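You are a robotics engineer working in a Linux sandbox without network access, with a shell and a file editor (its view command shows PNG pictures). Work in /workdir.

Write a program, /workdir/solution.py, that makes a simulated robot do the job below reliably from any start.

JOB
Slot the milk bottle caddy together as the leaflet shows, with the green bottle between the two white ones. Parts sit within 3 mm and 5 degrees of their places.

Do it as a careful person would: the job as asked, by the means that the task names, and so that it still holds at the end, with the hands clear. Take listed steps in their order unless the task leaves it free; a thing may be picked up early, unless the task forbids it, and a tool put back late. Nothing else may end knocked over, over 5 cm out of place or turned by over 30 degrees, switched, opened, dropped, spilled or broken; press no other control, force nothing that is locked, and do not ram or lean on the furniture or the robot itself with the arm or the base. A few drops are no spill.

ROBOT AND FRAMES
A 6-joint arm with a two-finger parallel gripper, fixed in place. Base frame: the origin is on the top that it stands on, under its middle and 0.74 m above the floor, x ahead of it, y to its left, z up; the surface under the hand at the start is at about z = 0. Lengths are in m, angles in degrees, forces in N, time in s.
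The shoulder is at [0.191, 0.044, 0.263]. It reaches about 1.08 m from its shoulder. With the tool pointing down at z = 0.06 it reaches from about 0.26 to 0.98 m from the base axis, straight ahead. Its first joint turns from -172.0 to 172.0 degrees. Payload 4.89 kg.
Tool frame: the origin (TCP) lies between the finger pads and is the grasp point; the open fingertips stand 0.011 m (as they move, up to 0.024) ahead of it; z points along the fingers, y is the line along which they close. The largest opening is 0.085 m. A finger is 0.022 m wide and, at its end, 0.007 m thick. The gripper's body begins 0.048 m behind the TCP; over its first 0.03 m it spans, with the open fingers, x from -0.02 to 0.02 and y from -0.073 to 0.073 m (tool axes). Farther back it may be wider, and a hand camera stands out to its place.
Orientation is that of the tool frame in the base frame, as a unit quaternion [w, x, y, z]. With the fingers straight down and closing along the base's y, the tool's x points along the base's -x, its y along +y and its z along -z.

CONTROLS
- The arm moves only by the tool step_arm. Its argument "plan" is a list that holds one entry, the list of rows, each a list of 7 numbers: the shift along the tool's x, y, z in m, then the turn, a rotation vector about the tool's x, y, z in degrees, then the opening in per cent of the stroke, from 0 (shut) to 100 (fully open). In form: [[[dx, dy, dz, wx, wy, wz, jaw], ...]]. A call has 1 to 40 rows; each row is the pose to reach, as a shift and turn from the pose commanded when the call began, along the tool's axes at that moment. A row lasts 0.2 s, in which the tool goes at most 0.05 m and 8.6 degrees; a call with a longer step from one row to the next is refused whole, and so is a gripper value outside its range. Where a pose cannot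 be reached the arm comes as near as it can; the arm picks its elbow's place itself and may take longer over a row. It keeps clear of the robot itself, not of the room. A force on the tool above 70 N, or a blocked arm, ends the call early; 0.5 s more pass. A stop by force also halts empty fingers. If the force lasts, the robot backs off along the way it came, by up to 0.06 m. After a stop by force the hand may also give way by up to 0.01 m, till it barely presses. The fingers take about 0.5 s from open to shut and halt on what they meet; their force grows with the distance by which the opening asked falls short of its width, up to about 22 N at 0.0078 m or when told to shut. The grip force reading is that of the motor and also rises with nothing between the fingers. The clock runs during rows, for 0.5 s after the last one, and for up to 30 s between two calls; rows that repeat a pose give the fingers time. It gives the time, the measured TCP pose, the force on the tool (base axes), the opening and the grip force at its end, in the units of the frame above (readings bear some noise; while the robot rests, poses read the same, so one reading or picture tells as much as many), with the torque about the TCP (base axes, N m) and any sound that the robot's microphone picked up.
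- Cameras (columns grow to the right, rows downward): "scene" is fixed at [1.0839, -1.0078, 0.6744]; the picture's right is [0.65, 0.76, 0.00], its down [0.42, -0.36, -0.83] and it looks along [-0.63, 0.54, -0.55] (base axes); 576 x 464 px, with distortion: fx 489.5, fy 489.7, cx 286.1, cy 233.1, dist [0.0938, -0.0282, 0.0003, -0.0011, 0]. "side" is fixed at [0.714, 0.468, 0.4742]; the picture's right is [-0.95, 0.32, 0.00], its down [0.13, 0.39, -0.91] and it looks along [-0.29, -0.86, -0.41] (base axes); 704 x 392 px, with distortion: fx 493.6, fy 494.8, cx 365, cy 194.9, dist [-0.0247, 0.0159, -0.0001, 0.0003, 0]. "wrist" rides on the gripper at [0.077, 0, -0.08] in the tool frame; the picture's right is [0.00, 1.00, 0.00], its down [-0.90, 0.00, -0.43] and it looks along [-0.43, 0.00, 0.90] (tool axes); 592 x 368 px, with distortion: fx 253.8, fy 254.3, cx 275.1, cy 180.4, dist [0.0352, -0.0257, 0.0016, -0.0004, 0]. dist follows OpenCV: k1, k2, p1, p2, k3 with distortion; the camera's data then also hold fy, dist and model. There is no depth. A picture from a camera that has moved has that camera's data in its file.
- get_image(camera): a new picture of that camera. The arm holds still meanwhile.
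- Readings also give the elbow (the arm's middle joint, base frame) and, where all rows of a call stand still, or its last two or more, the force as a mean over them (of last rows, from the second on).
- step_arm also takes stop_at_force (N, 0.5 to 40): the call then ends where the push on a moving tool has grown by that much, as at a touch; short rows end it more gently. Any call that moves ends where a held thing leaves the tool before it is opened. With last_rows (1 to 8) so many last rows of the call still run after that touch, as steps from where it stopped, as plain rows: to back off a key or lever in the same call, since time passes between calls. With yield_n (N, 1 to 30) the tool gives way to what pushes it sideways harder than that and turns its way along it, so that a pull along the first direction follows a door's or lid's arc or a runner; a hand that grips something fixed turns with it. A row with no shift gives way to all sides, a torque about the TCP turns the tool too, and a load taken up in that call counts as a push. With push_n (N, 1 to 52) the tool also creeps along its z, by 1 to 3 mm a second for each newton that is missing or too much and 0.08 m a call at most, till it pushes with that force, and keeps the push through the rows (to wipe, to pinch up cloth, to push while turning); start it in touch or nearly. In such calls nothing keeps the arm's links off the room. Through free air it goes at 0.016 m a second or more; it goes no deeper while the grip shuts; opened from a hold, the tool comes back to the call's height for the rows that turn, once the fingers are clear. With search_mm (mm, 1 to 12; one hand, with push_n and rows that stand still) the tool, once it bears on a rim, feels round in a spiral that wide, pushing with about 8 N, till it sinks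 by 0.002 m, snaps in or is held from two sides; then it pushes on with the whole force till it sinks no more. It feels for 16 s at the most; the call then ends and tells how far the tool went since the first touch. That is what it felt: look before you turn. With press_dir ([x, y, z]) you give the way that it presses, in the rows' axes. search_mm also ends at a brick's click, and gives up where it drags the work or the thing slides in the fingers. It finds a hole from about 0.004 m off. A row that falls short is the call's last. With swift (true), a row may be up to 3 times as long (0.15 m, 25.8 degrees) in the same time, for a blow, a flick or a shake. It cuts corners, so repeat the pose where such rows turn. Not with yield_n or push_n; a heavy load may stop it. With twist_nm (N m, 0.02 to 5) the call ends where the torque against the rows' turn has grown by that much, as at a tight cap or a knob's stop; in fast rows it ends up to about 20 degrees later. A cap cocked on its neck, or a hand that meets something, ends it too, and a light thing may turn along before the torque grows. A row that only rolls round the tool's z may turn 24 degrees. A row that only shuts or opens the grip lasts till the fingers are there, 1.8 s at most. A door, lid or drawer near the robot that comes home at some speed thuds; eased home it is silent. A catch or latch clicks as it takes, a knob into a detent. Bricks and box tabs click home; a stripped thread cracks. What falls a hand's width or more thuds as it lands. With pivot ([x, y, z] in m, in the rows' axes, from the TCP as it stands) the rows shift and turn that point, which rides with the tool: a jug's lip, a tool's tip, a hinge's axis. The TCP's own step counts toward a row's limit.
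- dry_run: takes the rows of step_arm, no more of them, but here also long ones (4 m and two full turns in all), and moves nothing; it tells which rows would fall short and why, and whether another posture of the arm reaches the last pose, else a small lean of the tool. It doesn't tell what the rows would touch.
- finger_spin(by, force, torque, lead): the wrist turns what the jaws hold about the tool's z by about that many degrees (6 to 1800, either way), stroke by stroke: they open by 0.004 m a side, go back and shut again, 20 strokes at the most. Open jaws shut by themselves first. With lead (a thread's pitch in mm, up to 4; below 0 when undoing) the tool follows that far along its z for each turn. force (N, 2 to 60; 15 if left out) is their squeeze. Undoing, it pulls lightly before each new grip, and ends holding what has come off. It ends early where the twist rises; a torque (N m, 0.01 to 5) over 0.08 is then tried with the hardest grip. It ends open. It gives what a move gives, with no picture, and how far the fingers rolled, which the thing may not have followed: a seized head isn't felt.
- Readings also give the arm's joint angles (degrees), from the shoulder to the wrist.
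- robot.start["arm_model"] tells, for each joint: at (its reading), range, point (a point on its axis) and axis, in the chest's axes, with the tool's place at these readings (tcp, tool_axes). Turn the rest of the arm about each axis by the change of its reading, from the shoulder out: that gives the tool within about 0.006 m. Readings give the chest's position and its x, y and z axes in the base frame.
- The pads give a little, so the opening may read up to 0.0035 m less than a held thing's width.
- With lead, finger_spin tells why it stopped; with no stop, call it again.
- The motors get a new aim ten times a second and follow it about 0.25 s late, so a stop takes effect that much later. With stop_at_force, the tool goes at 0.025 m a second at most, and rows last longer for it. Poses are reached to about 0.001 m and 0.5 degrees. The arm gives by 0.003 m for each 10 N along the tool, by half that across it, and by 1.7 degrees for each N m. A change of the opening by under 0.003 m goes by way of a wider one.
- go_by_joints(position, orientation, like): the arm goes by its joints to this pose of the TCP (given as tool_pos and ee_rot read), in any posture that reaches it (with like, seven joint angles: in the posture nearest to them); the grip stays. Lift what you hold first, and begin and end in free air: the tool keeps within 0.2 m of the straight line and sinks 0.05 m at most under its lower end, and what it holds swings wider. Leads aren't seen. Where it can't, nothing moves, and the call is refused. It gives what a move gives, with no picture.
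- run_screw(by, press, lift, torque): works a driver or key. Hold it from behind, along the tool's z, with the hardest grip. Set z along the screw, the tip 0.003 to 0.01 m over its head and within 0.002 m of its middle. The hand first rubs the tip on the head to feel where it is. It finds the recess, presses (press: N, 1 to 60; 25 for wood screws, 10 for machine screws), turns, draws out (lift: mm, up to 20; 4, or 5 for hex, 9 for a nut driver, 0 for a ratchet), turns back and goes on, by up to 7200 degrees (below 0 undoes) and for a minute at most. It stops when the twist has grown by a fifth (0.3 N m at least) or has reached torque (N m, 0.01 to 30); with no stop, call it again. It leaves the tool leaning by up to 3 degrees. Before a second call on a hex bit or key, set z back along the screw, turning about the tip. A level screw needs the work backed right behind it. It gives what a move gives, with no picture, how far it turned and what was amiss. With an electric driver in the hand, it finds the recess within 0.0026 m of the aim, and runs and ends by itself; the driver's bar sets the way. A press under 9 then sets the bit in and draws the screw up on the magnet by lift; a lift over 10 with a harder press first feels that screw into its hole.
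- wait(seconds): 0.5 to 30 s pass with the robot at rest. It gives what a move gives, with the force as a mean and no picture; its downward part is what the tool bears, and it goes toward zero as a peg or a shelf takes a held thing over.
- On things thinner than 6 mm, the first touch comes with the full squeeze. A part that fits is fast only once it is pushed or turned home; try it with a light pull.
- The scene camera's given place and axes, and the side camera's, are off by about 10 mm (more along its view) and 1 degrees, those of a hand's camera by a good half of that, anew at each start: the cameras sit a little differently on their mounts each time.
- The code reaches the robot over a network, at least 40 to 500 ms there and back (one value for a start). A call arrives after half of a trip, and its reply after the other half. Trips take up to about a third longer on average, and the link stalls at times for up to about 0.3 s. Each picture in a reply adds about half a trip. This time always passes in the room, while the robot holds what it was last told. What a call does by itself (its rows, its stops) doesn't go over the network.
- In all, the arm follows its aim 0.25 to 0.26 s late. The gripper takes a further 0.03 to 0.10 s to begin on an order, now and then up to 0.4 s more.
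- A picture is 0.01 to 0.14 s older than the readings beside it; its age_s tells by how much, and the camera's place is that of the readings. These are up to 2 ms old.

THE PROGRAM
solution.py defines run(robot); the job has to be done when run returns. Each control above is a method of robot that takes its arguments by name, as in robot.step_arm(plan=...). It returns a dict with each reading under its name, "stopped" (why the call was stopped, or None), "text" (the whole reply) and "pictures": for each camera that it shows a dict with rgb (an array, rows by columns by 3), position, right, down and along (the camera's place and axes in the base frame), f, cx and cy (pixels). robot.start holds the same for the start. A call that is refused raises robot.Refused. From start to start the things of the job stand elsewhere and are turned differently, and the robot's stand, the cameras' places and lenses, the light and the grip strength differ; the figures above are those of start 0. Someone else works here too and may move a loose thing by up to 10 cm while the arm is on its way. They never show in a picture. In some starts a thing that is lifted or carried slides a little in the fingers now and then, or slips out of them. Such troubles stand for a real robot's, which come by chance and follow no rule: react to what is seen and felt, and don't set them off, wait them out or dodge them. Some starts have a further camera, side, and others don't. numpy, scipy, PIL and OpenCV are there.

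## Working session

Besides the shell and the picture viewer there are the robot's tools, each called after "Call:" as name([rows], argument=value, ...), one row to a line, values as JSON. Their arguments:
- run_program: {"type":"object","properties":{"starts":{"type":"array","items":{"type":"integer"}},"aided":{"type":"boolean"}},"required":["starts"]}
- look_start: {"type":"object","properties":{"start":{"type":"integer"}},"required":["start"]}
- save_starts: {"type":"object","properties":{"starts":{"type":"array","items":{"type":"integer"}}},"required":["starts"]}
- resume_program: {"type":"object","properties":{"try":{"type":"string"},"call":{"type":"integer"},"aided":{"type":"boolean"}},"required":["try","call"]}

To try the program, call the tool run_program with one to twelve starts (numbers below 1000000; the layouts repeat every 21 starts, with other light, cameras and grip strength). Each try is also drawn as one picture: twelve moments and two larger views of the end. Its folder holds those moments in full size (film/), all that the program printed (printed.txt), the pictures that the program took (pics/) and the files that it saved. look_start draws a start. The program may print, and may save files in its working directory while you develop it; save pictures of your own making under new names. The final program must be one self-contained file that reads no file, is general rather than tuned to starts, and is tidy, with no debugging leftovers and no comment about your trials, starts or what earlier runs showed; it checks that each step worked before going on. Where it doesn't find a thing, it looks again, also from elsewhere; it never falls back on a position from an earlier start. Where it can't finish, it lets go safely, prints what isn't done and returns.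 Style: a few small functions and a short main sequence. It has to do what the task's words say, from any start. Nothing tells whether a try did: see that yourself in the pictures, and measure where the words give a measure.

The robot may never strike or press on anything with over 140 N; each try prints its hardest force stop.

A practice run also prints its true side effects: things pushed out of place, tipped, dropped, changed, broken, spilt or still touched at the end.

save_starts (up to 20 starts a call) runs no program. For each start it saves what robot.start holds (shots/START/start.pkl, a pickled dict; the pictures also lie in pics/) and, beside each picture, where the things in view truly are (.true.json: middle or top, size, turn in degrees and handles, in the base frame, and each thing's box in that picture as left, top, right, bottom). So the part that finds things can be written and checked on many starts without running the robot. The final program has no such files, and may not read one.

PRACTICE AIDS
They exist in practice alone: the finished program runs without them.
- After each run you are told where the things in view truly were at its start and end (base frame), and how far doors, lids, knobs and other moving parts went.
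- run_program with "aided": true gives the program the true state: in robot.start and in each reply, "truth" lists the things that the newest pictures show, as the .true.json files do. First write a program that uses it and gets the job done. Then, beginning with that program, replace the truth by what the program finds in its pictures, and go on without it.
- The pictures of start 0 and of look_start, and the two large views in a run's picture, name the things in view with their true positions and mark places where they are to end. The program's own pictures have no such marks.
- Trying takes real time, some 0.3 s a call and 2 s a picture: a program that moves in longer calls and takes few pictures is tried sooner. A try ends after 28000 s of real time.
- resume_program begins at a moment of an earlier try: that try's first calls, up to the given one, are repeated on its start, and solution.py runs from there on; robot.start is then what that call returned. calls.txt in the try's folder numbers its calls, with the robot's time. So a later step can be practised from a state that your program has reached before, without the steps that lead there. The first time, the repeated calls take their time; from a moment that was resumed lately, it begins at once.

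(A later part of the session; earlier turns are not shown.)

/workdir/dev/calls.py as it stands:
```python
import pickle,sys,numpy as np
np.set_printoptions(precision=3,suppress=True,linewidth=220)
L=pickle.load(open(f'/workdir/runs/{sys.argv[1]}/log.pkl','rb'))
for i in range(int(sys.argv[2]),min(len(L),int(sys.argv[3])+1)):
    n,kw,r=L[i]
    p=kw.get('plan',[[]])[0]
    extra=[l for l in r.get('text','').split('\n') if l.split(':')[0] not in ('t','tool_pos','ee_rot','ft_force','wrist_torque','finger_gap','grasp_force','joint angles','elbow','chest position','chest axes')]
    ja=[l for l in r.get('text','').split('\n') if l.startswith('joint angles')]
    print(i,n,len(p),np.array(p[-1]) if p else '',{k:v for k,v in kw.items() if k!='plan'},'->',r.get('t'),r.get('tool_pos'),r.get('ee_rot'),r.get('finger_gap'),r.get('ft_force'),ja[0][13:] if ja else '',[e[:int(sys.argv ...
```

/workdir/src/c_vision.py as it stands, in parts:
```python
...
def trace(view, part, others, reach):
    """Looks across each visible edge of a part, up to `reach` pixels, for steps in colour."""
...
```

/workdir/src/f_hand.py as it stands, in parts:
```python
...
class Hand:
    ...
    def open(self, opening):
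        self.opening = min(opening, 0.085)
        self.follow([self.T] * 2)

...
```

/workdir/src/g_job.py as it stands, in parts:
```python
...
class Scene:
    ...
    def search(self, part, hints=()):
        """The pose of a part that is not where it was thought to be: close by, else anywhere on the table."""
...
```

View /workdir/runs/015_start7/film.png

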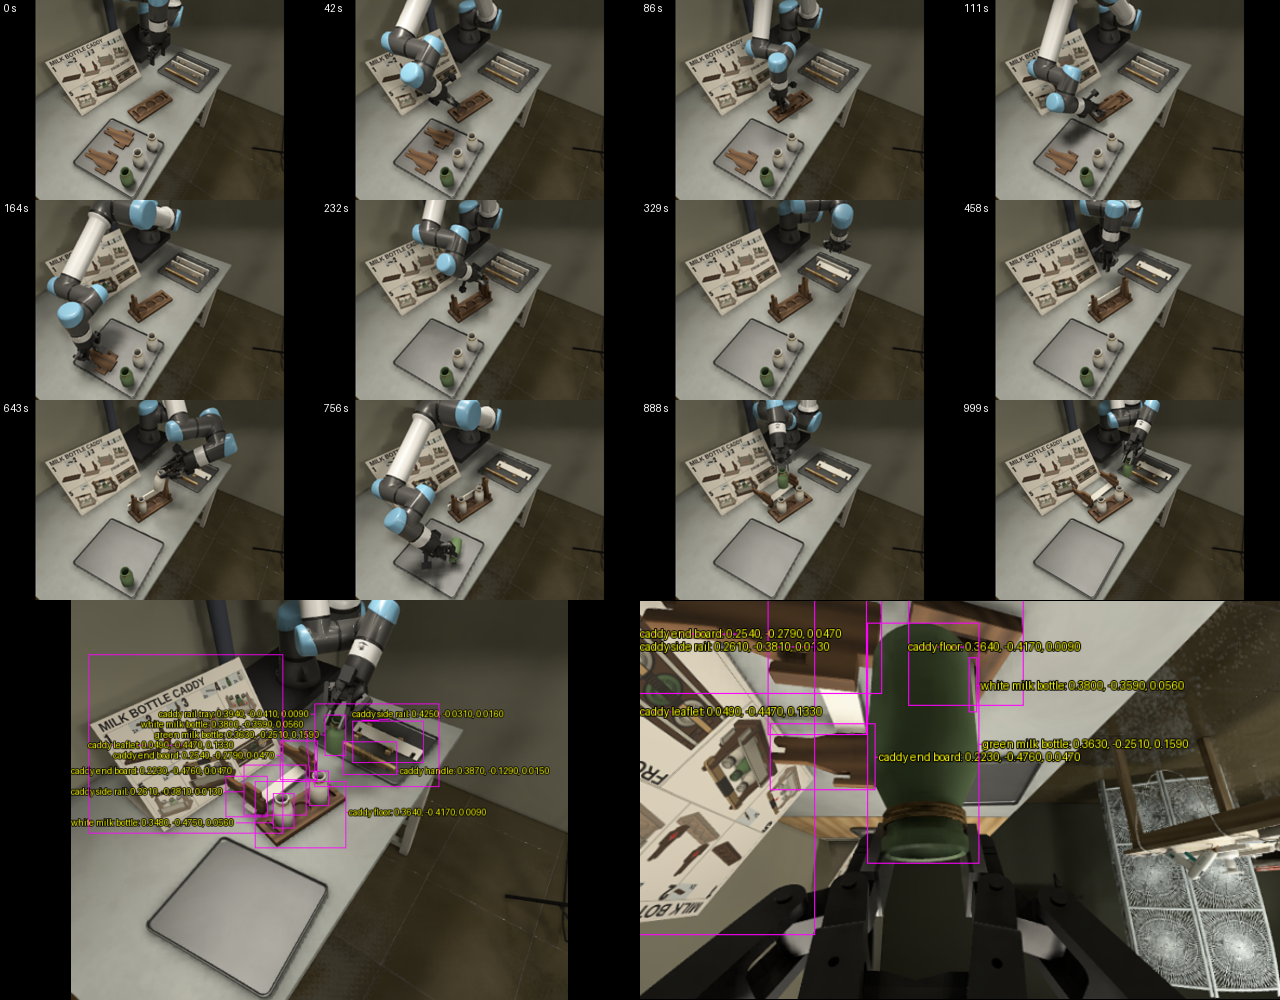

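```bash
cd /workdir && grep -v -e settle runs/015_start7/trace.txt | cut -c1-170 | sed -n '35,175p'
```

```text
[98 185] refit_held -> 0.43 d[-0.2 -0.1  0. ] r0.2 board err [0.2 0.1 0.3] yaw -0.3 tilt 89.6/90 gap 0.036
[98 185] refit_caddy -> 0.69 d[-0.3  0.3  0. ] r0.0 floor err [ 0.5 -0.  -0.2] yaw 0.5 tilt 0.0/0
[104 194] feel left [-0.6 -0.7  7.1] r [0. 0. 0.] gap 0.036
[106 198] plan -> board cost 1.09 g[6] stage False
[106 198] pick ==== walnut board
[111 205] refit -> 0.59 d[-0.3 -0.3 -0.1] r0.3 board err [ 0.9  0.3 -0.3] yaw -0.4 tilt 89.8/90
[116 214] feel left [-0.4  0.3  1.2] r [-0.  -0.  -0.1] gap 0.0521
[118 215] refit_held -> 0.49 d[ 0.2 -0.5  0.2] r0.4 board err [ 1.3  0.4 -0.4] yaw -0.2 tilt 89.9/90 gap 0.036
[124 227] refit_held -> 0.61 d[-0.1 -0.3  0.1] r0.4 board err [ 0.4 -0.1 -0.3] yaw 0.3 tilt 0.5/0 gap 0.036
[124 227] refit_caddy -> 0.70 d[0.5 0.  0. ] r0.1 floor err [ 1.   0.  -0.2] yaw 0.4 tilt 0.0/0
[126 230] refit_held -> 0.56 d[-0.1 -0.1 -0. ] r0.1 board err [ 0.3 -0.6  0.1] yaw 0.3 tilt 0.1/1 gap 0.036
[126 230] refit_caddy -> 0.51 d[-0.2 -0.1  0. ] r0.0 floor err [ 0.8 -0.1 -0.2] yaw 0.4 tilt 0.0/0
[129 236] feel left [-0.2 -0.5  7.5] r [ 0.1  0.1 -0. ] gap 0.036
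[134 242] refit_caddy -> 0.39 d[0.1 0.3 0. ] r0.1 floor err [ 0.9  0.2 -0.2] yaw 0.2 tilt 0.0/0
[134 242] refit -> 0.57 d[-0.2 -0.3  0.2] r0.3 board err [ 0.5  0.2 -0. ] yaw -0.0 tilt 0.1/0
[134 242] plan -> rail cost 1.28 g[12] stage False
[134 242] plan -> rail cost 1.28 g[12] stage False
[134 242] plan -> rail cost 1.28 g[12] stage False
[134 242] pick ==== white rail
[139 254] refit -> 0.59 d[ 0.5  0.4 -0.1] r0.2 rail err [ 1.   0.6 -0.4] yaw 0.1 tilt 0.3/0
[142 261] feel left [ 1.2 -0.4  0.4] r [-0.2  0.4  0. ] gap 0.024
[144 263] refit_held -> 0.44 d[ 0.   0.1 -0. ] r0.0 rail err [ 0.8 -0.2 -0.5] yaw 0.3 tilt 0.2/0 gap 0.0077
[148 270] DROPPED rail
[148 270] let_go 
[150 274] search white rail
[156 286] search -> rail err [ 1.   1.  -5.6] yaw 0.3 tilt 83.4/64
[156 286] plan -> rail cost inf g[0] stage False
[156 286] STUCK the hand has no room to move the white rail
[156 286] let_go 
[158 295] plan -> rail cost 1.30 g[12] stage False
[158 295] plan -> rail cost 1.30 g[12] stage False
[158 295] pick ==== white rail
[163 303] refit -> 0.37 d[ 0.2 -0.4 -0.1] r0.4 rail err [1.1 0.8 0.1] yaw 0.2 tilt 1.0/0
[170 314] feel left [ 0.5 -1.  14.4] r [-0.1  0.   0. ] gap 0.024
[170 314] pick raised Trouble('the fingers did not get round the rail')
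[170 314] let_go 
[172 317] search white rail
[178 329] search -> rail err [ 0.5  1.  -0.6] yaw 0.3 tilt 2.0/0
[178 329] plan -> rail cost 1.77 g[38] stage False
[178 329] pick ==== white rail
[183 342] refit -> 0.60 d[-0.  -0.4  0.2] r1.2 rail err [ 0.5  0.6 -0.3] yaw 0.1 tilt 0.8/0
[189 352] feel left [ 0.5 -0.6 14.7] r [-0.1  0.1  0. ] gap 0.0242
[189 352] pick raised Trouble('the fingers did not get round the rail')
[189 352] let_go 
[191 355] search white rail
[197 368] search -> rail err [ 0.5  0.6 -0.8] yaw 0.2 tilt 0.2/0
[197 368] plan -> rail cost 1.81 g[64] stage False
[197 368] pick ==== white rail
[202 380] refit -> 0.39 d[ 0.3 -0.1  0.2] r0.1 rail err [ 0.7  0.5 -0.6] yaw 0.2 tilt 0.1/0
[208 389] feel left [-0.7 -0.1 14.8] r [ 0.  0. -0.] gap 0.024
[208 389] pick raised Trouble('the fingers did not get round the rail')
[208 389] let_go 
[210 393] search white rail
[216 404] search -> rail err [ 0.7  0.8 -0.4] yaw 0.3 tilt 1.2/0
[216 404] plan -> rail cost 1.85 g[61] stage False
[216 404] pick ==== white rail
[221 418] refit -> 0.57 d[ 0.2 -0.3 -1.3] r1.0 rail err [ 0.9  0.5 -1.7] yaw 0.2 tilt 0.3/0
[223 423] feel left [0.3 0.1 2.8] r [-0.  -0.1 -0. ] gap 0.0243
[225 425] refit_held -> 0.45 d[-0. -0.  0.] r0.1 rail err [ 0.6 -0.3 -1.7] yaw 0.3 tilt 0.6/1 gap 0.0082
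[230 434] refit_held -> 0.28 d[-0.   0.2  1.6] r0.1 rail err [ 0.9 -0.2 -1.6] yaw 0.2 tilt 0.2/0 gap 0.0082
[230 434] refit_caddy -> 0.58 d[-0.1 -0.4  0.1] r0.1 floor err [ 0.8 -0.2 -0.1] yaw 0.4 tilt 0.0/0
[232 437] refit_held -> 0.32 d[0.  0.2 1.7] r0.1 rail err [0.8 0.2 0.1] yaw 0.0 tilt 0.2/0 gap 0.0082
[232 437] refit_caddy -> 0.54 d[-0. -0.  0.] r0.0 floor err [ 0.8 -0.2 -0.1] yaw 0.3 tilt 0.0/0
[239 451] feel left [0.4 0.3 7.2] r [0. 0. 0.] gap 0.0082
[244 458] refit_caddy -> 0.56 d[ 0.2 -0.2  0. ] r0.1 floor err [ 1.  -0.5 -0. ] yaw 0.4 tilt 0.0/0
[244 458] refit -> 0.64 d[ 0.6  0.1 -0.9] r0.3 rail err [ 1.3 -0.4 -0.9] yaw 0.3 tilt 0.3/0
[244 458] plan -> bottle cost 1.00 g[24] stage False
[244 458] plan -> bottle cost 1.00 g[24] stage False
[244 458] plan -> bottle cost 1.00 g[24] stage False
[244 458] pick ==== white bottle
[249 469] refit -> 0.53 d[-0.3  0.3  0.6] r0.3 bottle err [0.5 0.5 0.7] yaw 0.0 tilt 0.1/0
[251 474] feel left [0.5 0.6 0.5] r [-0.  0. -0.] gap 0.0511
[253 476] refit_held -> 0.47 d[0.  0.3 0. ] r0.1 bottle err [ 1.2 -0.3  0.7] yaw 0.0 tilt 0.2/0 gap 0.0343
[257 485] DROPPED bottle
[257 485] let_go 
[259 489] search white bottle
[265 500] search -> bottle err [ 0.6 -0.   0.3] yaw 0.0 tilt 0.1/0
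[265 500] plan -> bottle cost 1.00 g[24] stage False
[265 500] pick ==== white bottle
[270 514] refit -> 0.52 d[ 0.1  0.2 -0.1] r0.2 bottle err [0.7 0.2 0.2] yaw 0.0 tilt 0.1/0
[274 522] feel left [ 0.  -0.6  0.1] r [ 0. -0. -0.] gap 0.0508
[276 524] refit_held -> 0.43 d[-0.6 -0.2 -0. ] r0.0 bottle err [ 1.1 -0.3  0.2] yaw 0.0 tilt 0.3/0 gap 0.0339
[281 532] refit_held -> 0.56 d[-0.3 -0.2  0.6] r0.1 bottle err [ 0.9 -0.5  0.1] yaw 0.0 tilt 0.2/0 gap 0.0339
[281 532] refit_caddy -> 0.56 d[ 0.3  0.2 -0.1] r0.1 floor err [ 1.3 -0.3 -0.1] yaw 0.3 tilt 0.0/0
[283 535] refit_held -> 0.47 d[0.1 0.  0.5] r0.3 bottle err [0.4 0.3 0.7] yaw 0.0 tilt 0.6/0 gap 0.0339
[283 535] refit_caddy -> 0.56 d[-0.2  0.1  0. ] r0.0 floor err [ 1.1 -0.2 -0.1] yaw 0.3 tilt 0.0/0
[290 546] feel left [ 0.4 -0.9  8.6] r [-0.1  0.1 -0. ] gap 0.0339
[295 553] refit_caddy -> 0.59 d[0. 0. 0.] r0.0 floor err [ 1.2 -0.2 -0.1] yaw 0.3 tilt 0.0/0
[295 553] refit -> 0.62 d[ 0.3 -0.6  0.8] r0.3 bottle err [1.2 0.5 0.7] yaw 0.0 tilt 0.3/0
[295 553] plan -> bottle cost 1.00 g[0] stage False
[295 553] plan -> bottle cost 1.00 g[0] stage False
[295 553] pick ==== white bottle
[300 563] refit -> 0.49 d[-0.4  0.2  0.5] r0.3 bottle err [0.4 0.6 0.5] yaw 0.0 tilt 0.1/0
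[304 571] feel left [-1.  -0.5 -0.2] r [ 0. -0. -0.] gap 0.0509
[306 572] refit_held -> 0.44 d[-0.2  0.3 -0. ] r0.1 bottle err [ 0.1 -0.3  0.7] yaw 0.0 tilt 0.2/0 gap 0.0345
[310 581] DROPPED bottle
[310 581] let_go 
[312 584] search white bottle
[318 598] search -> bottle err [ 0.4  0.6 -0.7] yaw 0.0 tilt 90.2/90
[318 598] plan -> bottle cost 3.19 g[60] stage False
[318 598] pick ==== white bottle
[323 611] refit -> 0.48 d[ 0.1 -0.1  1. ] r0.3 bottle err [0.4 0.6 0.4] yaw 0.0 tilt 89.9/90
[327 619] feel left [-0.1  0.6 -1. ] r [ 0. -0.  0.] gap 0.0507
[329 620] refit_held -> 0.26 d[-0.1  0.6  0. ] r0.3 bottle err [ 1.4  0.5 -0.2] yaw 0.0 tilt 90.0/90 gap 0.0341
[336 635] refit_held -> 0.31 d[-0.5  2.   2.6] r1.3 bottle err [ 3.7 -5.8  2.3] yaw 0.0 tilt 1.0/8 gap 0.0339
[336 635] refit_caddy -> 0.28 d[ 0.5 -0.3  0. ] r0.1 floor err [ 1.2 -0.2 -0.1] yaw 0.3 tilt 0.0/0
[336 635] search walnut floor
[344 657] search -> floor err [ 1.  -0.2 -0.2] yaw 0.4 tilt 0.3/0
[349 666] refit_held -> 0.45 d[ 3.3  4.  -0.9] r6.2 bottle err [ 1.1 -1.2  1.3] yaw 0.0 tilt 6.2/7 gap 0.0339
[349 666] refit_caddy -> 0.47 d[-0.2 -0.4 -0. ] r0.1 floor err [ 0.8 -0.6 -0.1] yaw 0.3 tilt 0.0/0
[351 669] refit_held -> 0.62 d[ 0.   0.9 -0.3] r1.1 bottle err [ 0.4 -1.   2. ] yaw 0.0 tilt 0.7/1 gap 0.0339
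[351 669] refit_caddy -> 0.53 d[ 0.3 -0.1 -0. ] r0.0 floor err [ 1.1 -0.7 -0.1] yaw 0.3 tilt 0.0/0
[357 679] feel left [-0.4 -0.9  8.9] r [-0.1 -0.1  0. ] gap 0.0339
[362 685] refit_caddy -> 0.59 d[0.  0.1 0. ] r0.1 floor err [ 1.1 -0.7 -0. ] yaw 0.4 tilt 0.0/0
[362 685] refit -> 0.60 d[-0.3 -0.5  1.1] r0.2 bottle err [ 1.  -0.4  1.1] yaw 0.0 tilt 0.2/0
[362 685] plan -> bottle cost 1.10 g[89] stage False
[362 685] plan -> bottle cost 1.10 g[89] stage False
[362 685] pick ==== green bottle
[367 696] refit -> 0.61 d[-0.3 -0.   0.4] r0.1 bottle err [ 0.7 -0.3  0.2] yaw 0.0 tilt 0.1/0
[369 702] feel left [-0.2  0.2 -1.7] r [-0. -0.  0.] gap 0.0513
[371 704] refit_held -> 0.51 d[ 0.1 -0.1 -0. ] r0.1 bottle err [ 0.5 -0.5  0.6] yaw 0.0 tilt 0.3/0 gap 0.0341
[375 712] DROPPED bottle
[375 712] let_go 
[377 716] search green bottle
[384 735] search -> bottle err [0.5 0.5 1. ] yaw 0.0 tilt 90.6/90
[384 735] plan -> bottle cost 4.66 g[69] stage False
[384 735] pick ==== green bottle
[390 753] refit -> 0.59 d[-0.  -0.4 -0.7] r0.3 bottle err [0.5 0.  0.3] yaw 0.0 tilt 90.6/90
[400 768] feel left [ 0.1  0.1 -0.1] r [ 0. -0. -0.] gap 0.0507
[402 770] refit_held -> 0.37 d[-0.1  0.1 -0. ] r0.1 bottle err [ 0.5 -0.1  0.3] yaw 0.0 tilt 90.6/91 gap 0.034
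[410 791] refit_held -> 0.18 d[-1.5  0.5  1.6] r1.8 bottle err [20.9 -7.8 -4.1] yaw 0.0 tilt 0.1/26 gap 0.0341
[410 791] refit_caddy -> 0.35 d[-0.1  1.2  0.1] r0.0 floor err [1.  0.5 0. ] yaw 0.4 tilt 0.0/0
[412 794] refit_held -> 0.22 d[-1.3  0.3  3.7] r1.0 bottle err [ 27.1  -7.1 -13.3] yaw 0.0 tilt 0.3/43 gap 0.0337
[412 794] refit_caddy -> 0.00 d[-0.1  0.1  0. ] r0.0 floor err [1.  0.5 0. ] yaw 0.4 tilt 0.0/0
[420 807] feel left [0.4 0.4 8. ] r [-0.   0.3  0.1] gap 0.0337
[425 813] refit_caddy -> 0.04 d[-0.1  0.9  0. ] r0.7 floor err [1.  0.5 0. ] yaw 0.4 tilt 0.0/0
[425 813] refit -> 0.05 d[ 0.2  0.  -3.2] r0.3 bottle err [-6.   1.5 16. ] yaw 0.0 tilt 0.0/95
[425 813] let_go 
[427 818] search green bottle
[433 831] search -> bottle err [ 1.1 -0.7 -1.5] yaw 0.0 tilt 93.7/95
[433 831] plan -> bottle cost 1.44 g[150] stage False
```

```bash
cd /workdir && grep -v -e settle -e refit_caddy runs/015_start12/trace.txt | cut -c1-150 | awk '/DROPPED|did not get/{n=16} n>0{print; n--}'; cat dev/slips.py; python3 dev/slips.py '01[23]' | cut -c1-200
```

```text
[36 63] pick raised Trouble('the fingers did not get round the board')
[36 63] let_go 
[38 66] search walnut board
[45 84] search -> board err [-0.8 -0.6  0.2] yaw -0.4 tilt 89.9/90
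[45 84] plan -> board cost 2.09 g[0] stage True
[45 84] pick ==== walnut board
[50 95] refit -> 0.73 d[ 0.2 -0.2 -0.3] r0.4 board err [-0.6 -0.8 -0.1] yaw -0.4 tilt 89.8/90
[57 103] feel left [-0.1 -0.4  0.6] r [ 0. -0.  0.] gap 0.0519
[59 105] refit_held -> 0.57 d[ 0.2 -0.1  0.4] r0.2 board err [-0.5 -1.3  0.1] yaw -0.4 tilt 90.0/90 gap 0.0362
[64 115] refit_held -> 0.44 d[ 0.   0.3 -4.2] r4.4 board err [-0.4  0.4 -0.1] yaw 0.0 tilt 85.4/85 gap 0.0362
[66 116] refit_held -> 0.41 d[ 0.2 -0.2 -0.1] r0.1 board err [0.1 0.2 0.7] yaw 0.1 tilt 89.9/90 gap 0.0362
[69 120] feel left [-0.2  0.   7.2] r [ 0. -0. -0.] gap 0.0362
[71 123] plan -> board cost 1.09 g[6] stage False
[71 123] pick ==== walnut board
[76 129] refit -> 0.57 d[ 0.2  0.3 -0.2] r0.7 board err [ 0.3 -0.8 -0.1] yaw -0.2 tilt 90.3/90
[79 134] feel left [-0.1 -0.2  0. ] r [ 0.  0. -0.] gap 0.0515
[170 258] DROPPED rail
[170 258] let_go 
[172 261] search white rail
[178 270] search -> rail err [-0.9 -0.4  0. ] yaw 0.4 tilt 84.7/83
[178 270] plan -> rail cost 6.03 g[8] stage True
[178 270] pick ==== white rail
[183 281] refit -> 0.46 d[ 0.   0.2 -0.7] r0.2 rail err [-0.9 -0.1 -0.7] yaw 0.4 tilt 84.6/83
[187 287] feel left [0.2 1.2 0.9] r [0. 0. 0.] gap 0.0562
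[189 289] refit_held -> 0.51 d[-0.5  0.2  0. ] r0.2 rail err [-0.3  0.2  0.2] yaw 0.3 tilt 84.1/84 gap 0.0399
[195 298] refit_held -> 0.44 d[0.1 0.3 0.5] r0.1 rail err [-0.7 -0.2  0.4] yaw 0.1 tilt 90.1/90 gap 0.0399
[197 300] refit_held -> 0.44 d[-0.   0.   0.5] r0.1 rail err [-0.4 -0.4  0.9] yaw 0.0 tilt 90.1/90 gap 0.0399
[199 303] feel left [-0.1 -0.3  7.9] r [-0. -0. -0.] gap 0.0399
[201 306] plan -> rail cost 4.77 g[0] stage False
[201 306] pick ==== white rail
[206 314] refit -> 0.50 d[-0.2 -0.6  0. ] r0.4 rail err [-0.3 -0.7 -0. ] yaw -0.4 tilt 90.1/90
[212 329] feel left [ 0.1 -0.   0.3] r [-0. -0. -0.] gap 0.024
[269 420] DROPPED bottle
[269 420] let_go 
[271 423] search white bottle
[278 441] search -> bottle err [-1.1  0.1 -0.2] yaw 0.0 tilt 89.0/90
[278 441] plan -> bottle cost 6.74 g[45] stage False
[278 441] pick ==== white bottle
[283 454] search white bottle
[289 460] search -> bottle err [ 0.1 -0.   1.2] yaw 0.0 tilt 0.2/0
[289 460] pick raised Trouble('a bottle nearby has been moved')
[289 460] let_go 
[291 465] search white bottle
[297 475] search -> bottle err [-1.1 -0.3 -0.1] yaw 0.0 tilt 91.0/90
[297 475] plan -> bottle cost 6.74 g[45] stage False
[297 475] pick ==== white bottle
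[303 488] refit -> 0.48 d[0.1 0.  0.8] r0.6 bottle err [-1.  -0.3  0.7] yaw 0.0 tilt 90.6/90
[308 495] feel left [ 0.2  0.7 -0.3] r [ 0.2 -0.  -0. ] gap 0.0507
[345 562] DROPPED bottle
[345 562] let_go 
[347 565] search white bottle
[354 582] search -> bottle err [-0.4  0.3  0.3] yaw 0.0 tilt 90.7/90
[354 582] plan -> bottle cost 3.29 g[60] stage False
[354 582] pick ==== white bottle
[359 592] refit -> 0.50 d[0.3 0.  0.3] r0.7 bottle err [-0.1  0.3  0.6] yaw 0.0 tilt 90.0/90
[362 598] feel left [ 0.2  0.5 -0.4] r [ 0. -0. -0.] gap 0.0508
[364 599] refit_held -> 0.34 d[-0.4 -0.1  0.3] r0.3 bottle err [-0.  -0.3  0.4] yaw 0.0 tilt 90.2/90 gap 0.0335
[371 611] refit_held -> 0.49 d[-0.7  4.1  1.6] r4.9 bottle err [-0.4 -1.2  0.9] yaw 0.0 tilt 4.8/5 gap 0.0335
[371 611] search walnut floor
[379 630] search -> floor err [-0.1 -0.7  0.2] yaw 0.4 tilt 0.8/0
[384 637] refit_held -> 0.52 d[ 0.1 -0.2  0.1] r0.1 bottle err [-0.7 -1.1  1.1] yaw 0.0 tilt 0.1/0 gap 0.0335
[386 640] refit_held -> 0.58 d[0. 0. 0.] r0.0 bottle err [ 0.1 -1.1  1.9] yaw 0.0 tilt 0.1/0 gap 0.0335
[390 646] feel left [0.5 0.1 8.4] r [-0. -0.  0.] gap 0.0335
[395 651] refit -> 0.60 d[ 0.7 -0.3  1.2] r0.2 bottle err [ 0.1 -0.5  1.4] yaw 0.0 tilt 0.2/0
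[408 677] DROPPED bottle
[408 677] let_go 
[410 680] search green bottle
[417 697] search -> bottle err [-0.7 -0.9  1.4] yaw 0.0 tilt 90.5/90
[417 697] plan -> bottle cost 1.58 g[158] stage False
[417 697] pick ==== green bottle
[422 707] refit -> 0.60 d[ 0.5  0.3 -0.8] r1.1 bottle err [-0.2 -0.6  0.6] yaw 0.0 tilt 91.6/90
[424 712] feel left [-0.2  0.6 -0.9] r [ 0.  0. -0.] gap 0.051
[426 714] refit_held -> 0.50 d[-1.  -0.1 -0.3] r0.3 bottle err [0.1 0.1 0.4] yaw 0.0 tilt 91.5/90 gap 0.0343
[433 730] refit_held -> 0.63 d[-0.9  0.3  0.1] r0.5 bottle err [-0.8 -0.5 -0.1] yaw 0.0 tilt 0.6/2 gap 0.0343
[435 733] refit_held -> 0.58 d[ 0.1 -0.1 -0. ] r0.5 bottle err [-0.5 -0.3 -0. ] yaw 0.0 tilt 0.4/2 gap 0.0343
[441 740] feel left [ 0.6 -1.1  8.6] r [-0.1  0.   0. ] gap 0.0343
[446 745] refit -> 0.59 d[-0.8 -0.2  0.5] r0.4 bottle err [-0.9 -0.3  0.6] yaw 0.0 tilt 0.4/0
[446 745] plan -> handle cost 1.09 g[0] stage False
[446 745] plan -> handle cost 1.09 g[0] stage False
[446 745] pick ==== oak handle
[460 772] DROPPED handle
[460 772] let_go 
[462 775] search oak handle
[468 783] search -> handle err [-0.3 -0.4 -0.1] yaw 0.0 tilt 0.2/0
[468 783] plan -> handle cost 1.09 g[0] stage False
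[468 783] pick ==== oak handle
[473 795] refit -> 0.66 d[-0.   0.3 -0.7] r0.7 handle err [-0.3 -0.1 -0.8] yaw 0.1 tilt 0.5/0
[479 802] feel left [ 0.3 -0.1  0.1] r [-0.  -0.  -0.1] gap 0.0277
[481 803] refit_held -> 0.52 d[-0.1  0.1 -0. ] r0.0 handle err [-0.  -0.1 -0.7] yaw -0.0 tilt 0.4/0 gap 0.0118
[486 809] refit_held -> 0.35 d[-0.1  0.   1.1] r0.1 handle err [-0.7 -0.5  0.7] yaw 0.2 tilt 0.2/0 gap 0.0118
[488 811] refit_held -> 0.33 d[-0.1  0.   1.7] r0.0 handle err [-0.4 -0.2  2. ] yaw 0.2 tilt 0.3/1 gap 0.0118
[490 816] feel left [0.4 0.6 8.8] r [-0.2  0.   0.1] gap 0.0118
[495 821] refit -> 0.51 d[ 0.4  0.2 -1.7] r0.2 handle err [-0.5 -0.7 -1.4] yaw 0.2 tilt 0.2/0
[495 821] check 
[499 828] refit -> 0.67 d[-0.1  0.1 -0.2] r0.1 board err [-0.5 -0.   0. ] yaw 0.3 tilt 0.1/0
[499 828] refit -> 0.61 d[-0.1  0.1 -0.1] r0.1 board err [-0.7 -0.6  0.1] yaw 0.3 tilt 0.1/0
import pickle,glob,sys,numpy as np
for d in sorted(glob.glob(f'/workdir/runs/{sys.argv[1]}_*')):
    try: L=pickle.load(open(d+'/log.pkl','rb'))
    except Exception: continue
    for i,(n,kw,r) in enumerate(L):
        if r.get('stopped') and 'left the tool' in r['stopped']:
            j=i-1
            while 'tool_pos' not in L[j][2]: j-=1
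            a={ (t['name'],tuple(t['centre']),t['tilt']) for t in L[j][2].get('truth',[])}; b={ (t['name'],tuple(t['centre']),t['tilt'],t['yaw']) for t in L[min(i+2,len(L)-1)][2].get('truth',[])}
            print(d.split('/')[-1],i,r['stopped'][:17],L[j][2]['tool_pos'],'->',r['tool_pos'],[x for x in b if x[:3] not in a])
012_start9 220 stopped in row 7: [0.4886, -0.6472, 0.1417] -> [0.3972, -0.5427, 0.2697] [('caddy floor', (0.438, -0.422, 0.009), 0, -29.0), ('caddy side rail', (0.422, -0.451, 0.05), 0, 151.0), ('cadd
013_start10 258 stopped in row 9: [0.5086, -0.8597, 0.1393] -> [0.4695, -0.6669, 0.1814] [('caddy leaflet', (0.064, -0.588, 0.133), 0, 93.0), ('green milk bottle', (0.418, -0.724, 0.029), 90, -111.0)]
013_start15 275 stopped in row 8: [0.4775, -0.832, 0.1405] -> [0.4347, -0.6756, 0.1906] [('green milk bottle', (0.526, -0.766, 0.029), 89, -93.0), ('caddy leaflet', (0.087, -0.468, 0.133), 0, 94.0)]
013_start16 126 stopped in row 1: [0.463, -0.4314, 0.0986] -> [0.4631, -0.4314, 0.0986] []
013_start18 61 stopped in row 4: [0.4833, -0.2966, 0.0449] -> [0.4829, -0.2961, 0.0746] [('caddy end board', (0.442, -0.331, 0.024), 90, -50.0)]
```

```bash
cd /workdir && python3 - <<'E'
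import glob,re,collections,numpy as np
S=collections.defaultdict(list)
for d in sorted(glob.glob('runs/01[23]_*')):
    n=0
    for l in open(d+'/trace.txt'):
        if 'pick ====' in l: kind=l.split()[-1]; n=0; m=0
        x=re.search(r'refit_held -> (\d\.\d\d)',l)
        if x: S['held',kind,min(n,2)].append(float(x.group(1))); n+=1
        x=re.search(r'refit_caddy -> (\d\.\d\d)',l)
        if x: S['caddy',kind,min(m,2)].append(float(x.group(1))); m+=1
for k in sorted(S): print(k,len(S[k]),np.sort(S[k])[:6],np.median(S[k]))
E
python3 dev/calls.py 015_start12 28 38 120 | cut -c1-330; sed -n 1,12p runs/015_start12/trace.txt | cut -c1-200
```

```text
('caddy', 'board', 0) 63 [0.34 0.35 0.53 0.55 0.61 0.61] 0.73
('caddy', 'board', 1) 63 [0.48 0.48 0.49 0.49 0.52 0.53] 0.65
('caddy', 'board', 2) 37 [0.34 0.36 0.37 0.41 0.41 0.42] 0.51
('caddy', 'bottle', 0) 40 [0.42 0.42 0.44 0.46 0.47 0.48] 0.55
('caddy', 'bottle', 1) 40 [0.34 0.36 0.37 0.39 0.39 0.39] 0.51
('caddy', 'bottle', 2) 40 [0.36 0.36 0.38 0.42 0.43 0.44] 0.5
('caddy', 'handle', 0) 12 [0.41 0.43 0.47 0.47 0.48 0.48] 0.49
('caddy', 'handle', 1) 12 [0.33 0.34 0.36 0.36 0.37 0.4 ] 0.41000000000000003
('caddy', 'handle', 2) 26 [0.38 0.42 0.42 0.42 0.46 0.48] 0.51
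('caddy', 'rail', 0) 30 [0.45 0.46 0.48 0.5  0.51 0.51] 0.5700000000000001
('caddy', 'rail', 1) 30 [0.39 0.44 0.51 0.51 0.52 0.52] 0.61
('caddy', 'rail', 2) 35 [0.38 0.48 0.49 0.49 0.49 0.51] 0.58
('held', 'board', 0) 65 [0.38 0.4  0.41 0.43 0.45 0.46] 0.53
('held', 'board', 1) 63 [0.33 0.42 0.42 0.43 0.43 0.44] 0.58
('held', 'board', 2) 68 [0.35 0.38 0.38 0.39 0.39 0.4 ] 0.505
('held', 'bottle', 0) 43 [0.34 0.35 0.38 0.38 0.38 0.4 ] 0.49
('held', 'bottle', 1) 40 [0.42 0.44 0.45 0.45 0.48 0.48] 0.55
('held', 'bottle', 2) 40 [0.35 0.36 0.39 0.4  0.42 0.42] 0.53
('held', 'handle', 0) 12 [0.3  0.3  0.31 0.33 0.36 0.38] 0.39
('held', 'handle', 1) 12 [0.34 0.34 0.35 0.35 0.37 0.38] 0.385
('held', 'handle', 2) 14 [0.32 0.33 0.34 0.34 0.34 0.35] 0.365
('held', 'rail', 0) 30 [0.34 0.35 0.4  0.41 0.41 0.43] 0.5
('held', 'rail', 1) 30 [0.32 0.33 0.34 0.36 0.39 0.4 ] 0.485
('held', 'rail', 2) 35 [0.33 0.33 0.34 0.41 0.41 0.44] 0.53
28 get_image 0  {'camera': 'wrist'} -> None None None None None  
29 step_arm 5 [ 0.001  0.11   0.069 -0.157  0.271 -0.308 61.176] {} -> 54.2 [0.257, -0.7211, 0.075] [0.002, 0.998, -0.062, 0.002] 0.0518 [0.2, -0.3, -0.5]  [-85.1, 48.2, 0.0, 77.7, 126.1, 89.8, 102.0] ["joints allow a turn about the tool's z of: [70.0, -270.0]"]
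30 get_image 0  {'camera': 'wrist'} -> None None None None None  
31 step_arm 4 [-0.001 -0.     0.024 -0.005 -0.24   0.188 61.176] {} -> 55.9 [0.256, -0.7195, 0.0507] [0.003, 0.998, -0.062, 0.002] 0.0518 [0.4, -0.3, -0.8]  [-85.2, 50.0, 0.0, 78.6, 128.8, 89.9, 101.9] ["joints allow a turn about the tool's z of: [70.0, -270.0]"]
32 step_arm 1 [ 0.     0.001  0.    -0.    -0.    -0.    61.176] {} -> 56.7 [0.2557, -0.721, 0.0509] [0.003, 0.998, -0.061, 0.002] 0.0518 [-0.7, -0.5, 0.2]  [-85.2, 50.1, 0.0, 78.3, 128.7, 89.9, 101.9] ["joints allow a turn about the tool's z of: [70.0, -270.0]"]
33 step_arm 1 [ 0.    -0.    -0.     0.    -0.    -0.    61.176] {} -> 57.5 [0.257, -0.7201, 0.0512] [0.003, 0.998, -0.061, 0.002] 0.0518 [0.2, 0.4, 0.2]  [-85.1, 50.0, 0.0, 78.4, 128.7, 89.9, 101.9] ["joints allow a turn about the tool's z of: [70.0, -270.0]"]
34 step_arm 1 [-0.001  0.001 -0.     0.    -0.    -0.    61.176] {} -> 58.3 [0.2557, -0.7208, 0.0509] [0.003, 0.998, -0.062, 0.002] 0.0518 [0.6, -0.1, 0.2]  [-85.2, 50.1, 0.0, 78.3, 128.7, 89.9, 101.9] ["joints allow a turn about the tool's z of: [70.0, -270.0]"]
35 step_arm 12 [-0.    -0.     0.022  0.    -0.     0.    61.176] {'stop_at_force': 4} -> 61.3 [0.2561, -0.7214, 0.0279] [0.003, 0.998, -0.061, 0.002] 0.0518 [0.2, -0.1, -0.5]  [-85.2, 52.2, 0.0, 78.3, 130.7, 89.9, 101.9] ["joints allow a turn about the tool's z of: [70.0, -270.0]"]
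36 step_arm 2 [ 0. -0.  0. -0.  0.  0.  0.] {} -> 62.7 [0.2562, -0.7214, 0.028] [0.003, 0.998, -0.061, 0.002] 0.0 [-0.8, -0.2, -0.2]  [-85.2, 52.2, 0.0, 78.3, 130.7, 89.9, 101.9] ['mean force: [0.25, 0.15, 0.13]', "joints allow a turn about the tool's z of: [70.0, -270.0]"]
37 step_arm 2 [ 0.    -0.     0.    -0.     0.     0.    14.118] {} -> 63.9 [0.2561, -0.7216, 0.0283] [0.003, 0.998, -0.061, 0.002] 0.012 [0.4, 0.7, 1.4]  [-85.2, 52.1, 0.0, 78.2, 130.7, 89.9, 101.9] ['mean force: [0.02, 0.13, 0.19]', "joints allow a turn about the tool's z of: [70.0, -270.0]"]
38 step_arm 6 [ 0.    -0.    -0.045  0.    -0.     0.    14.118] {} -> 65.7 [0.2553, -0.7212, 0.0739] [0.003, 0.998, -0.061, 0.002] 0.012 [-0.7, -0.7, -0.5]  [-85.2, 48.2, 0.0, 77.9, 126.4, 89.9, 101.8] ["joints allow a turn about the tool's z of: [70.0, -270.0]"]
[25 37] measure_camera -> True fix [  1.5   3.8 -11.8] leaflets 1
[25 37] survey -> ['floor[ 289.3 -420.5    9.2]', 'board[ 292.1 -855.3    8.8]', 'board[ 308.4 -727.8    9.5]', 'rail[338.8 -45.2  24.3]', 'rail[ 323.6 -103.4   24.4]', 'bottle[ 442.4 -809.6   54.4]',
[25 37] plan -> board cost 2.09 g[0] stage True
[25 37] plan -> board cost 2.09 g[0] stage True
[25 37] plan -> board cost 2.09 g[0] stage True
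[25 37] pick ==== walnut board
[30 54] refit -> 0.73 d[ 0.1 -0.2  0.5] r0.2 board err [-0.3 -0.3  0. ] yaw -0.3 tilt 89.9/90
[34 58] settle 4 [-0.4 -0.2  0.1]
[35 61] feel left [ 0.4 -0.5 -0.9] r [-0.   0.   0.1] gap 0.0518
[36 63] pick raised Trouble('the fingers did not get round the board')
[36 63] let_go 
[38 66] search walnut board
```

```bash
cd /workdir && cat dev/lab.py dev/t7.py
```

```text
import sys,pickle,glob,time,os
for f in sorted(glob.glob('/workdir/src/[a-y]_*.py')): exec(compile(open(f).read(),f,'exec'))
np.set_printoptions(precision=2,suppress=True,linewidth=200)
def from_truth(t):
    n=t['name']; c=np.array(t['centre']); Y=turn('z',t['yaw'])
    if n=='caddy floor': return Part('floor',pose(c)@Y@mm(z=-9),'walnut')
    if n=='caddy end board':
        if t['tilt']>45: return Part('board',pose(c)@Y@turn('z',180)@turn('x',90)@mm(z=-73),'walnut')
        return Part('board',pose(c)@Y@mm(z=-73),'walnut')
    if n=='caddy side rail': return Part('rail',pose(c)@Y@mm(z=-20),'white')
    if n=='caddy handle': return Part('handle',pose(c)@Y@mm(z=-11),'oak')
    if 'bottle' in n: return Part('bottle',pose(c)@mm(z=-50),n.split()[0])
    if n=='caddy leaflet': return Part('leaflet',pose([c[0],c[1],0.001+(t['tilt']>0)*0.01])@Y@mm(y=-96)@turn('x',-36))
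def load(run):
    L=pickle.load(open(f'/workdir/runs/{run}/log.pkl','rb')); V=[]; gap=0.085; seen={}
    for i,(n,kw,r) in enumerate(L):
        if not isinstance(r,dict): continue
        gap=r.get('finger_gap',gap)
        if n=='get_image':
            p=dict(r['pictures']['wrist']); p['rgb']=cv2.imdecode(p['rgb'],1)
            v=View(p,gap,np.eye(4)); v.call=i; v.truth=r.get('truth',[]); V.append(v)
        if len(V)<=8:
            for t in r.get('truth',[]): seen.setdefault((t['name'],tuple(np.round(t['centre'],2))),t)
    return V,[p for p in map(from_truth,seen.values()) if p]
def draw(v,parts,others=(),k=2,mask=True):
    im=cv2.resize(np.clip(v.rgb*170,0,255).astype(np.uint8)[...,::-1],None,fx=k,fy=k,interpolation=cv2.INTER_CUBIC)
    if mask:
        c,_=cv2.findContours(cv2.resize((1-v.clear).astype(np.uint8),None,fx=k,fy=k),cv2.RETR_LIST,cv2.CHAIN_APPROX_SIMPLE); cv2.drawContours(im,c,-1,(255,0,0),1)
    for p in parts:
        if p.kind not in EDGES:
            for b in BOXES[p.kind]:
                X=np.array([b[:3]+b[3:6]*np.array(s) for s in [(-1,0,-1),(1,0,-1),(1,0,1),(-1,0,1),(-1,0,-1)]]); X=np.vstack([np.linspace(a,c,60) for a,c in zip(X,X[1:])])
                for u in v.project(apply(p.T,X)):
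                    if np.abs(u).max()<2000: cv2.circle(im,tuple(((u+.5)*k-.5).round().astype(int).tolist()),1,(255,0,255),-1)
            continue
        t=trace(v,p,[q for q in list(parts)+list(others) if q is not p],2)
        if t:
            s=(t.weights*np.exp(-.5*(t.offsets/.8)**2)).max(1)
            for u,a in zip(t.pixels,s): cv2.circle(im,tuple((((u+.5)*k-.5)*16).round().astype(int).tolist()),14,(0,255,0) if a>.3 else (0,0,255),-1,cv2.LINE_AA,4)
    cv2.putText(im,str(getattr(v,'call','')),(5,20),0,.7,(0,255,255),2)
    return im
def sheet(ims,cols,f='/tmp/m1.png'):
    ims=list(ims)
    while len(ims)%cols: ims.append(ims[0]*0)
    cv2.imwrite(f,np.vstack([np.hstack(ims[i:i+cols]) for i in range(0,len(ims),cols)]))
STARTS=[0,1,3,4,5,6,8,9,12,14,15,19]
class Run:
    def __init__(s,run):
        s.L=pickle.load(open(f'/workdir/runs/{run}/log.pkl','rb')); st,s.fits=pickle.load(open(f'/workdir/runs/{run}/fits.pkl','rb')); s.st={x[0]:x for x in st}
        s.fix,s.white=st[-1][3],st[-1][4]
    def gap(s,i):
        while 'finger_gap' not in s.L[i][2]: i-=1
        return s.L[i][2]['finger_gap']
    def view(s,i):
        p=dict(s.L[i][2]['pictures']['wrist']); p['rgb']=cv2.imdecode(p['rgb'],1)
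        v=View(p,s.gap(i),s.fix,s.white); v.call=i; v.truth=s.L[i][2].get('truth',[])
        h=s.st[i][2]; v.held=[Part(h[0],h[2],h[1])] if h else []
        return v
    def parts(s,i): return [Part(k,T,c) for k,c,T in s.st[i][1]]
    def fitted(s,i):
        """parts after the fits made at call i"""
        out=[]
        for f in s.fits:
            if f[0]==i: out+=[Part(k,f[7]@T,c) for k,c,T in f[1]]
        return out
exec(open('/workdir/dev/lab.py').read())
import json
class R: start={'ee_rot':[0,0,1,0],'tool_pos':[.4,-.4,.3],'finger_gap':.085}
def layout(s):
    th={}
    for f in glob.glob(f'/workdir/shots/{s}/pics/*.true.json'):
        for t in json.load(open(f))['things']: th[(t['name'],tuple(t['centre']))]=t
    P=[p for p in map(from_truth,th.values()) if p]
    for p in P:
        if p.kind=='leaflet' and s: p.T=p.T@mm(0,-3,-3)@turn('x',6)
    L={3:(.051,-.502,98),9:(.1,-.44,90),10:(.064,-.588,93),13:(.086,-.554,84),19:(.077,-.578,91)}
    if not any(p.kind=='leaflet' for p in P):
        x,y,a=L[s]; p=from_truth(dict(name='caddy leaflet',centre=[x,y,.133],yaw=a,tilt=0)); p.T=p.T@mm(0,-3,-3)@turn('x',6); P.append(p)
    return P
if __name__=='__main__':
  drop=len(sys.argv)>2; rng=np.random.default_rng(int(sys.argv[2]) if drop else 0); poses=[]
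  for s in eval(sys.argv[1]):
    P=layout(s); j=Job(R); j.caddy=[p for p in P if p.kind=='floor']; j.leaflets=[p for p in P if p.kind=='leaflet']; j.loose=[p for p in P if p.kind not in('floor','leaflet')]
    j.blocks=[Part('blocks',p.T) for p in j.loose if p.kind=='rail']; H=sight((.41,-.48,0),tool(0,0),.42); out=[]; t0=time.time()
    def go(T,gap,held=None,part=None):
        global H
        try:
            w=route(H,T,gap,j.things(part),held); m=min(slack(between(a,b,.015,4),gap,j.things(part),held).min() for a,b in zip([H]+w,w))
            poses.append([H]+w)
        except Trouble: w=[]; m=-9
        H=T; return f'{m:.1f}' if m<.4 else ''
    for kind,col,seats in STEPS:
        while seats:
            part=min([p for p in j.loose if (p.kind,p.colour)==(kind,col)],key=lambda p:length(p.middle-j.floor.middle))
            seat = max(seats, key=lambda seat: j.plan(part, seat, [S for S in seats if S is not seat]).cost); spare=[S for S in seats if S is not seat]
            if drop:
                a=part.middle
                while True:
                    c=a+(j.floor.middle-a)*rng.uniform()+rng.normal(size=3)*.06; T=RESTS[kind][-1][0]
                    part.T=pose(c*(1,1,0))@mm(z=2)@turn('z',rng.uniform(0,360))@pose(-(T@MIDDLE[kind])[:3,3]*(1,1,0))@T
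                    if .2<c[0]<.54 and room(part.balls,j.things(part)).min()>0.0005: break
            while True:
                w=j.plan(part,seat,spare)
                if w.cost==np.inf: out.append(f'STUCK {kind} {part.middle[:2].round(2)} {max(Planner(part,j.things(part),[]).strain(part.T,g)<np.inf for g in grasps(kind))}'); part.T=j.floor.T@seat; break
                G=w.grasp; goals=[j.floor.T@S for S in alike_poses(kind,seat)] if w.stage is None else [w.stage]
                pl=Planner(part,j.things(part),[]); a=pl.strain(part.T,G); b,T=pl.best_goal(G,goals,part.T@G.T)
                r1=go(backed(part.T@G.T,45),G.width+.016); H=mm(z=30)@part.T@G.T; l1=np.degrees(np.arccos(-(part.T@G.T)[2,2]))
                ly=abs(T[2,2])<.5
                r2=go(mm(z=35 if ly else ENTRY[kind].hover)@T@G.T,G.width,part.at(inv(G.T)),part); H=mm(z=45)@T@G.T; part.T=T
                out.append(f'{kind[:3]}{"~" if ly else ""} {l1:.0f}>{np.degrees(np.arccos(-H[2,2])):.0f}'+(f' !{r1},{r2}' if r1+r2 else ''))
                if w.stage is None: break
            seats=spare; j.loose.remove(part); j.caddy.append(part)
    print(s,round(time.time()-t0),'|'.join(out),flush=True)
  if drop: pickle.dump(poses,open(f'/tmp/poses{sys.argv[2]}.pkl','wb'))
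```

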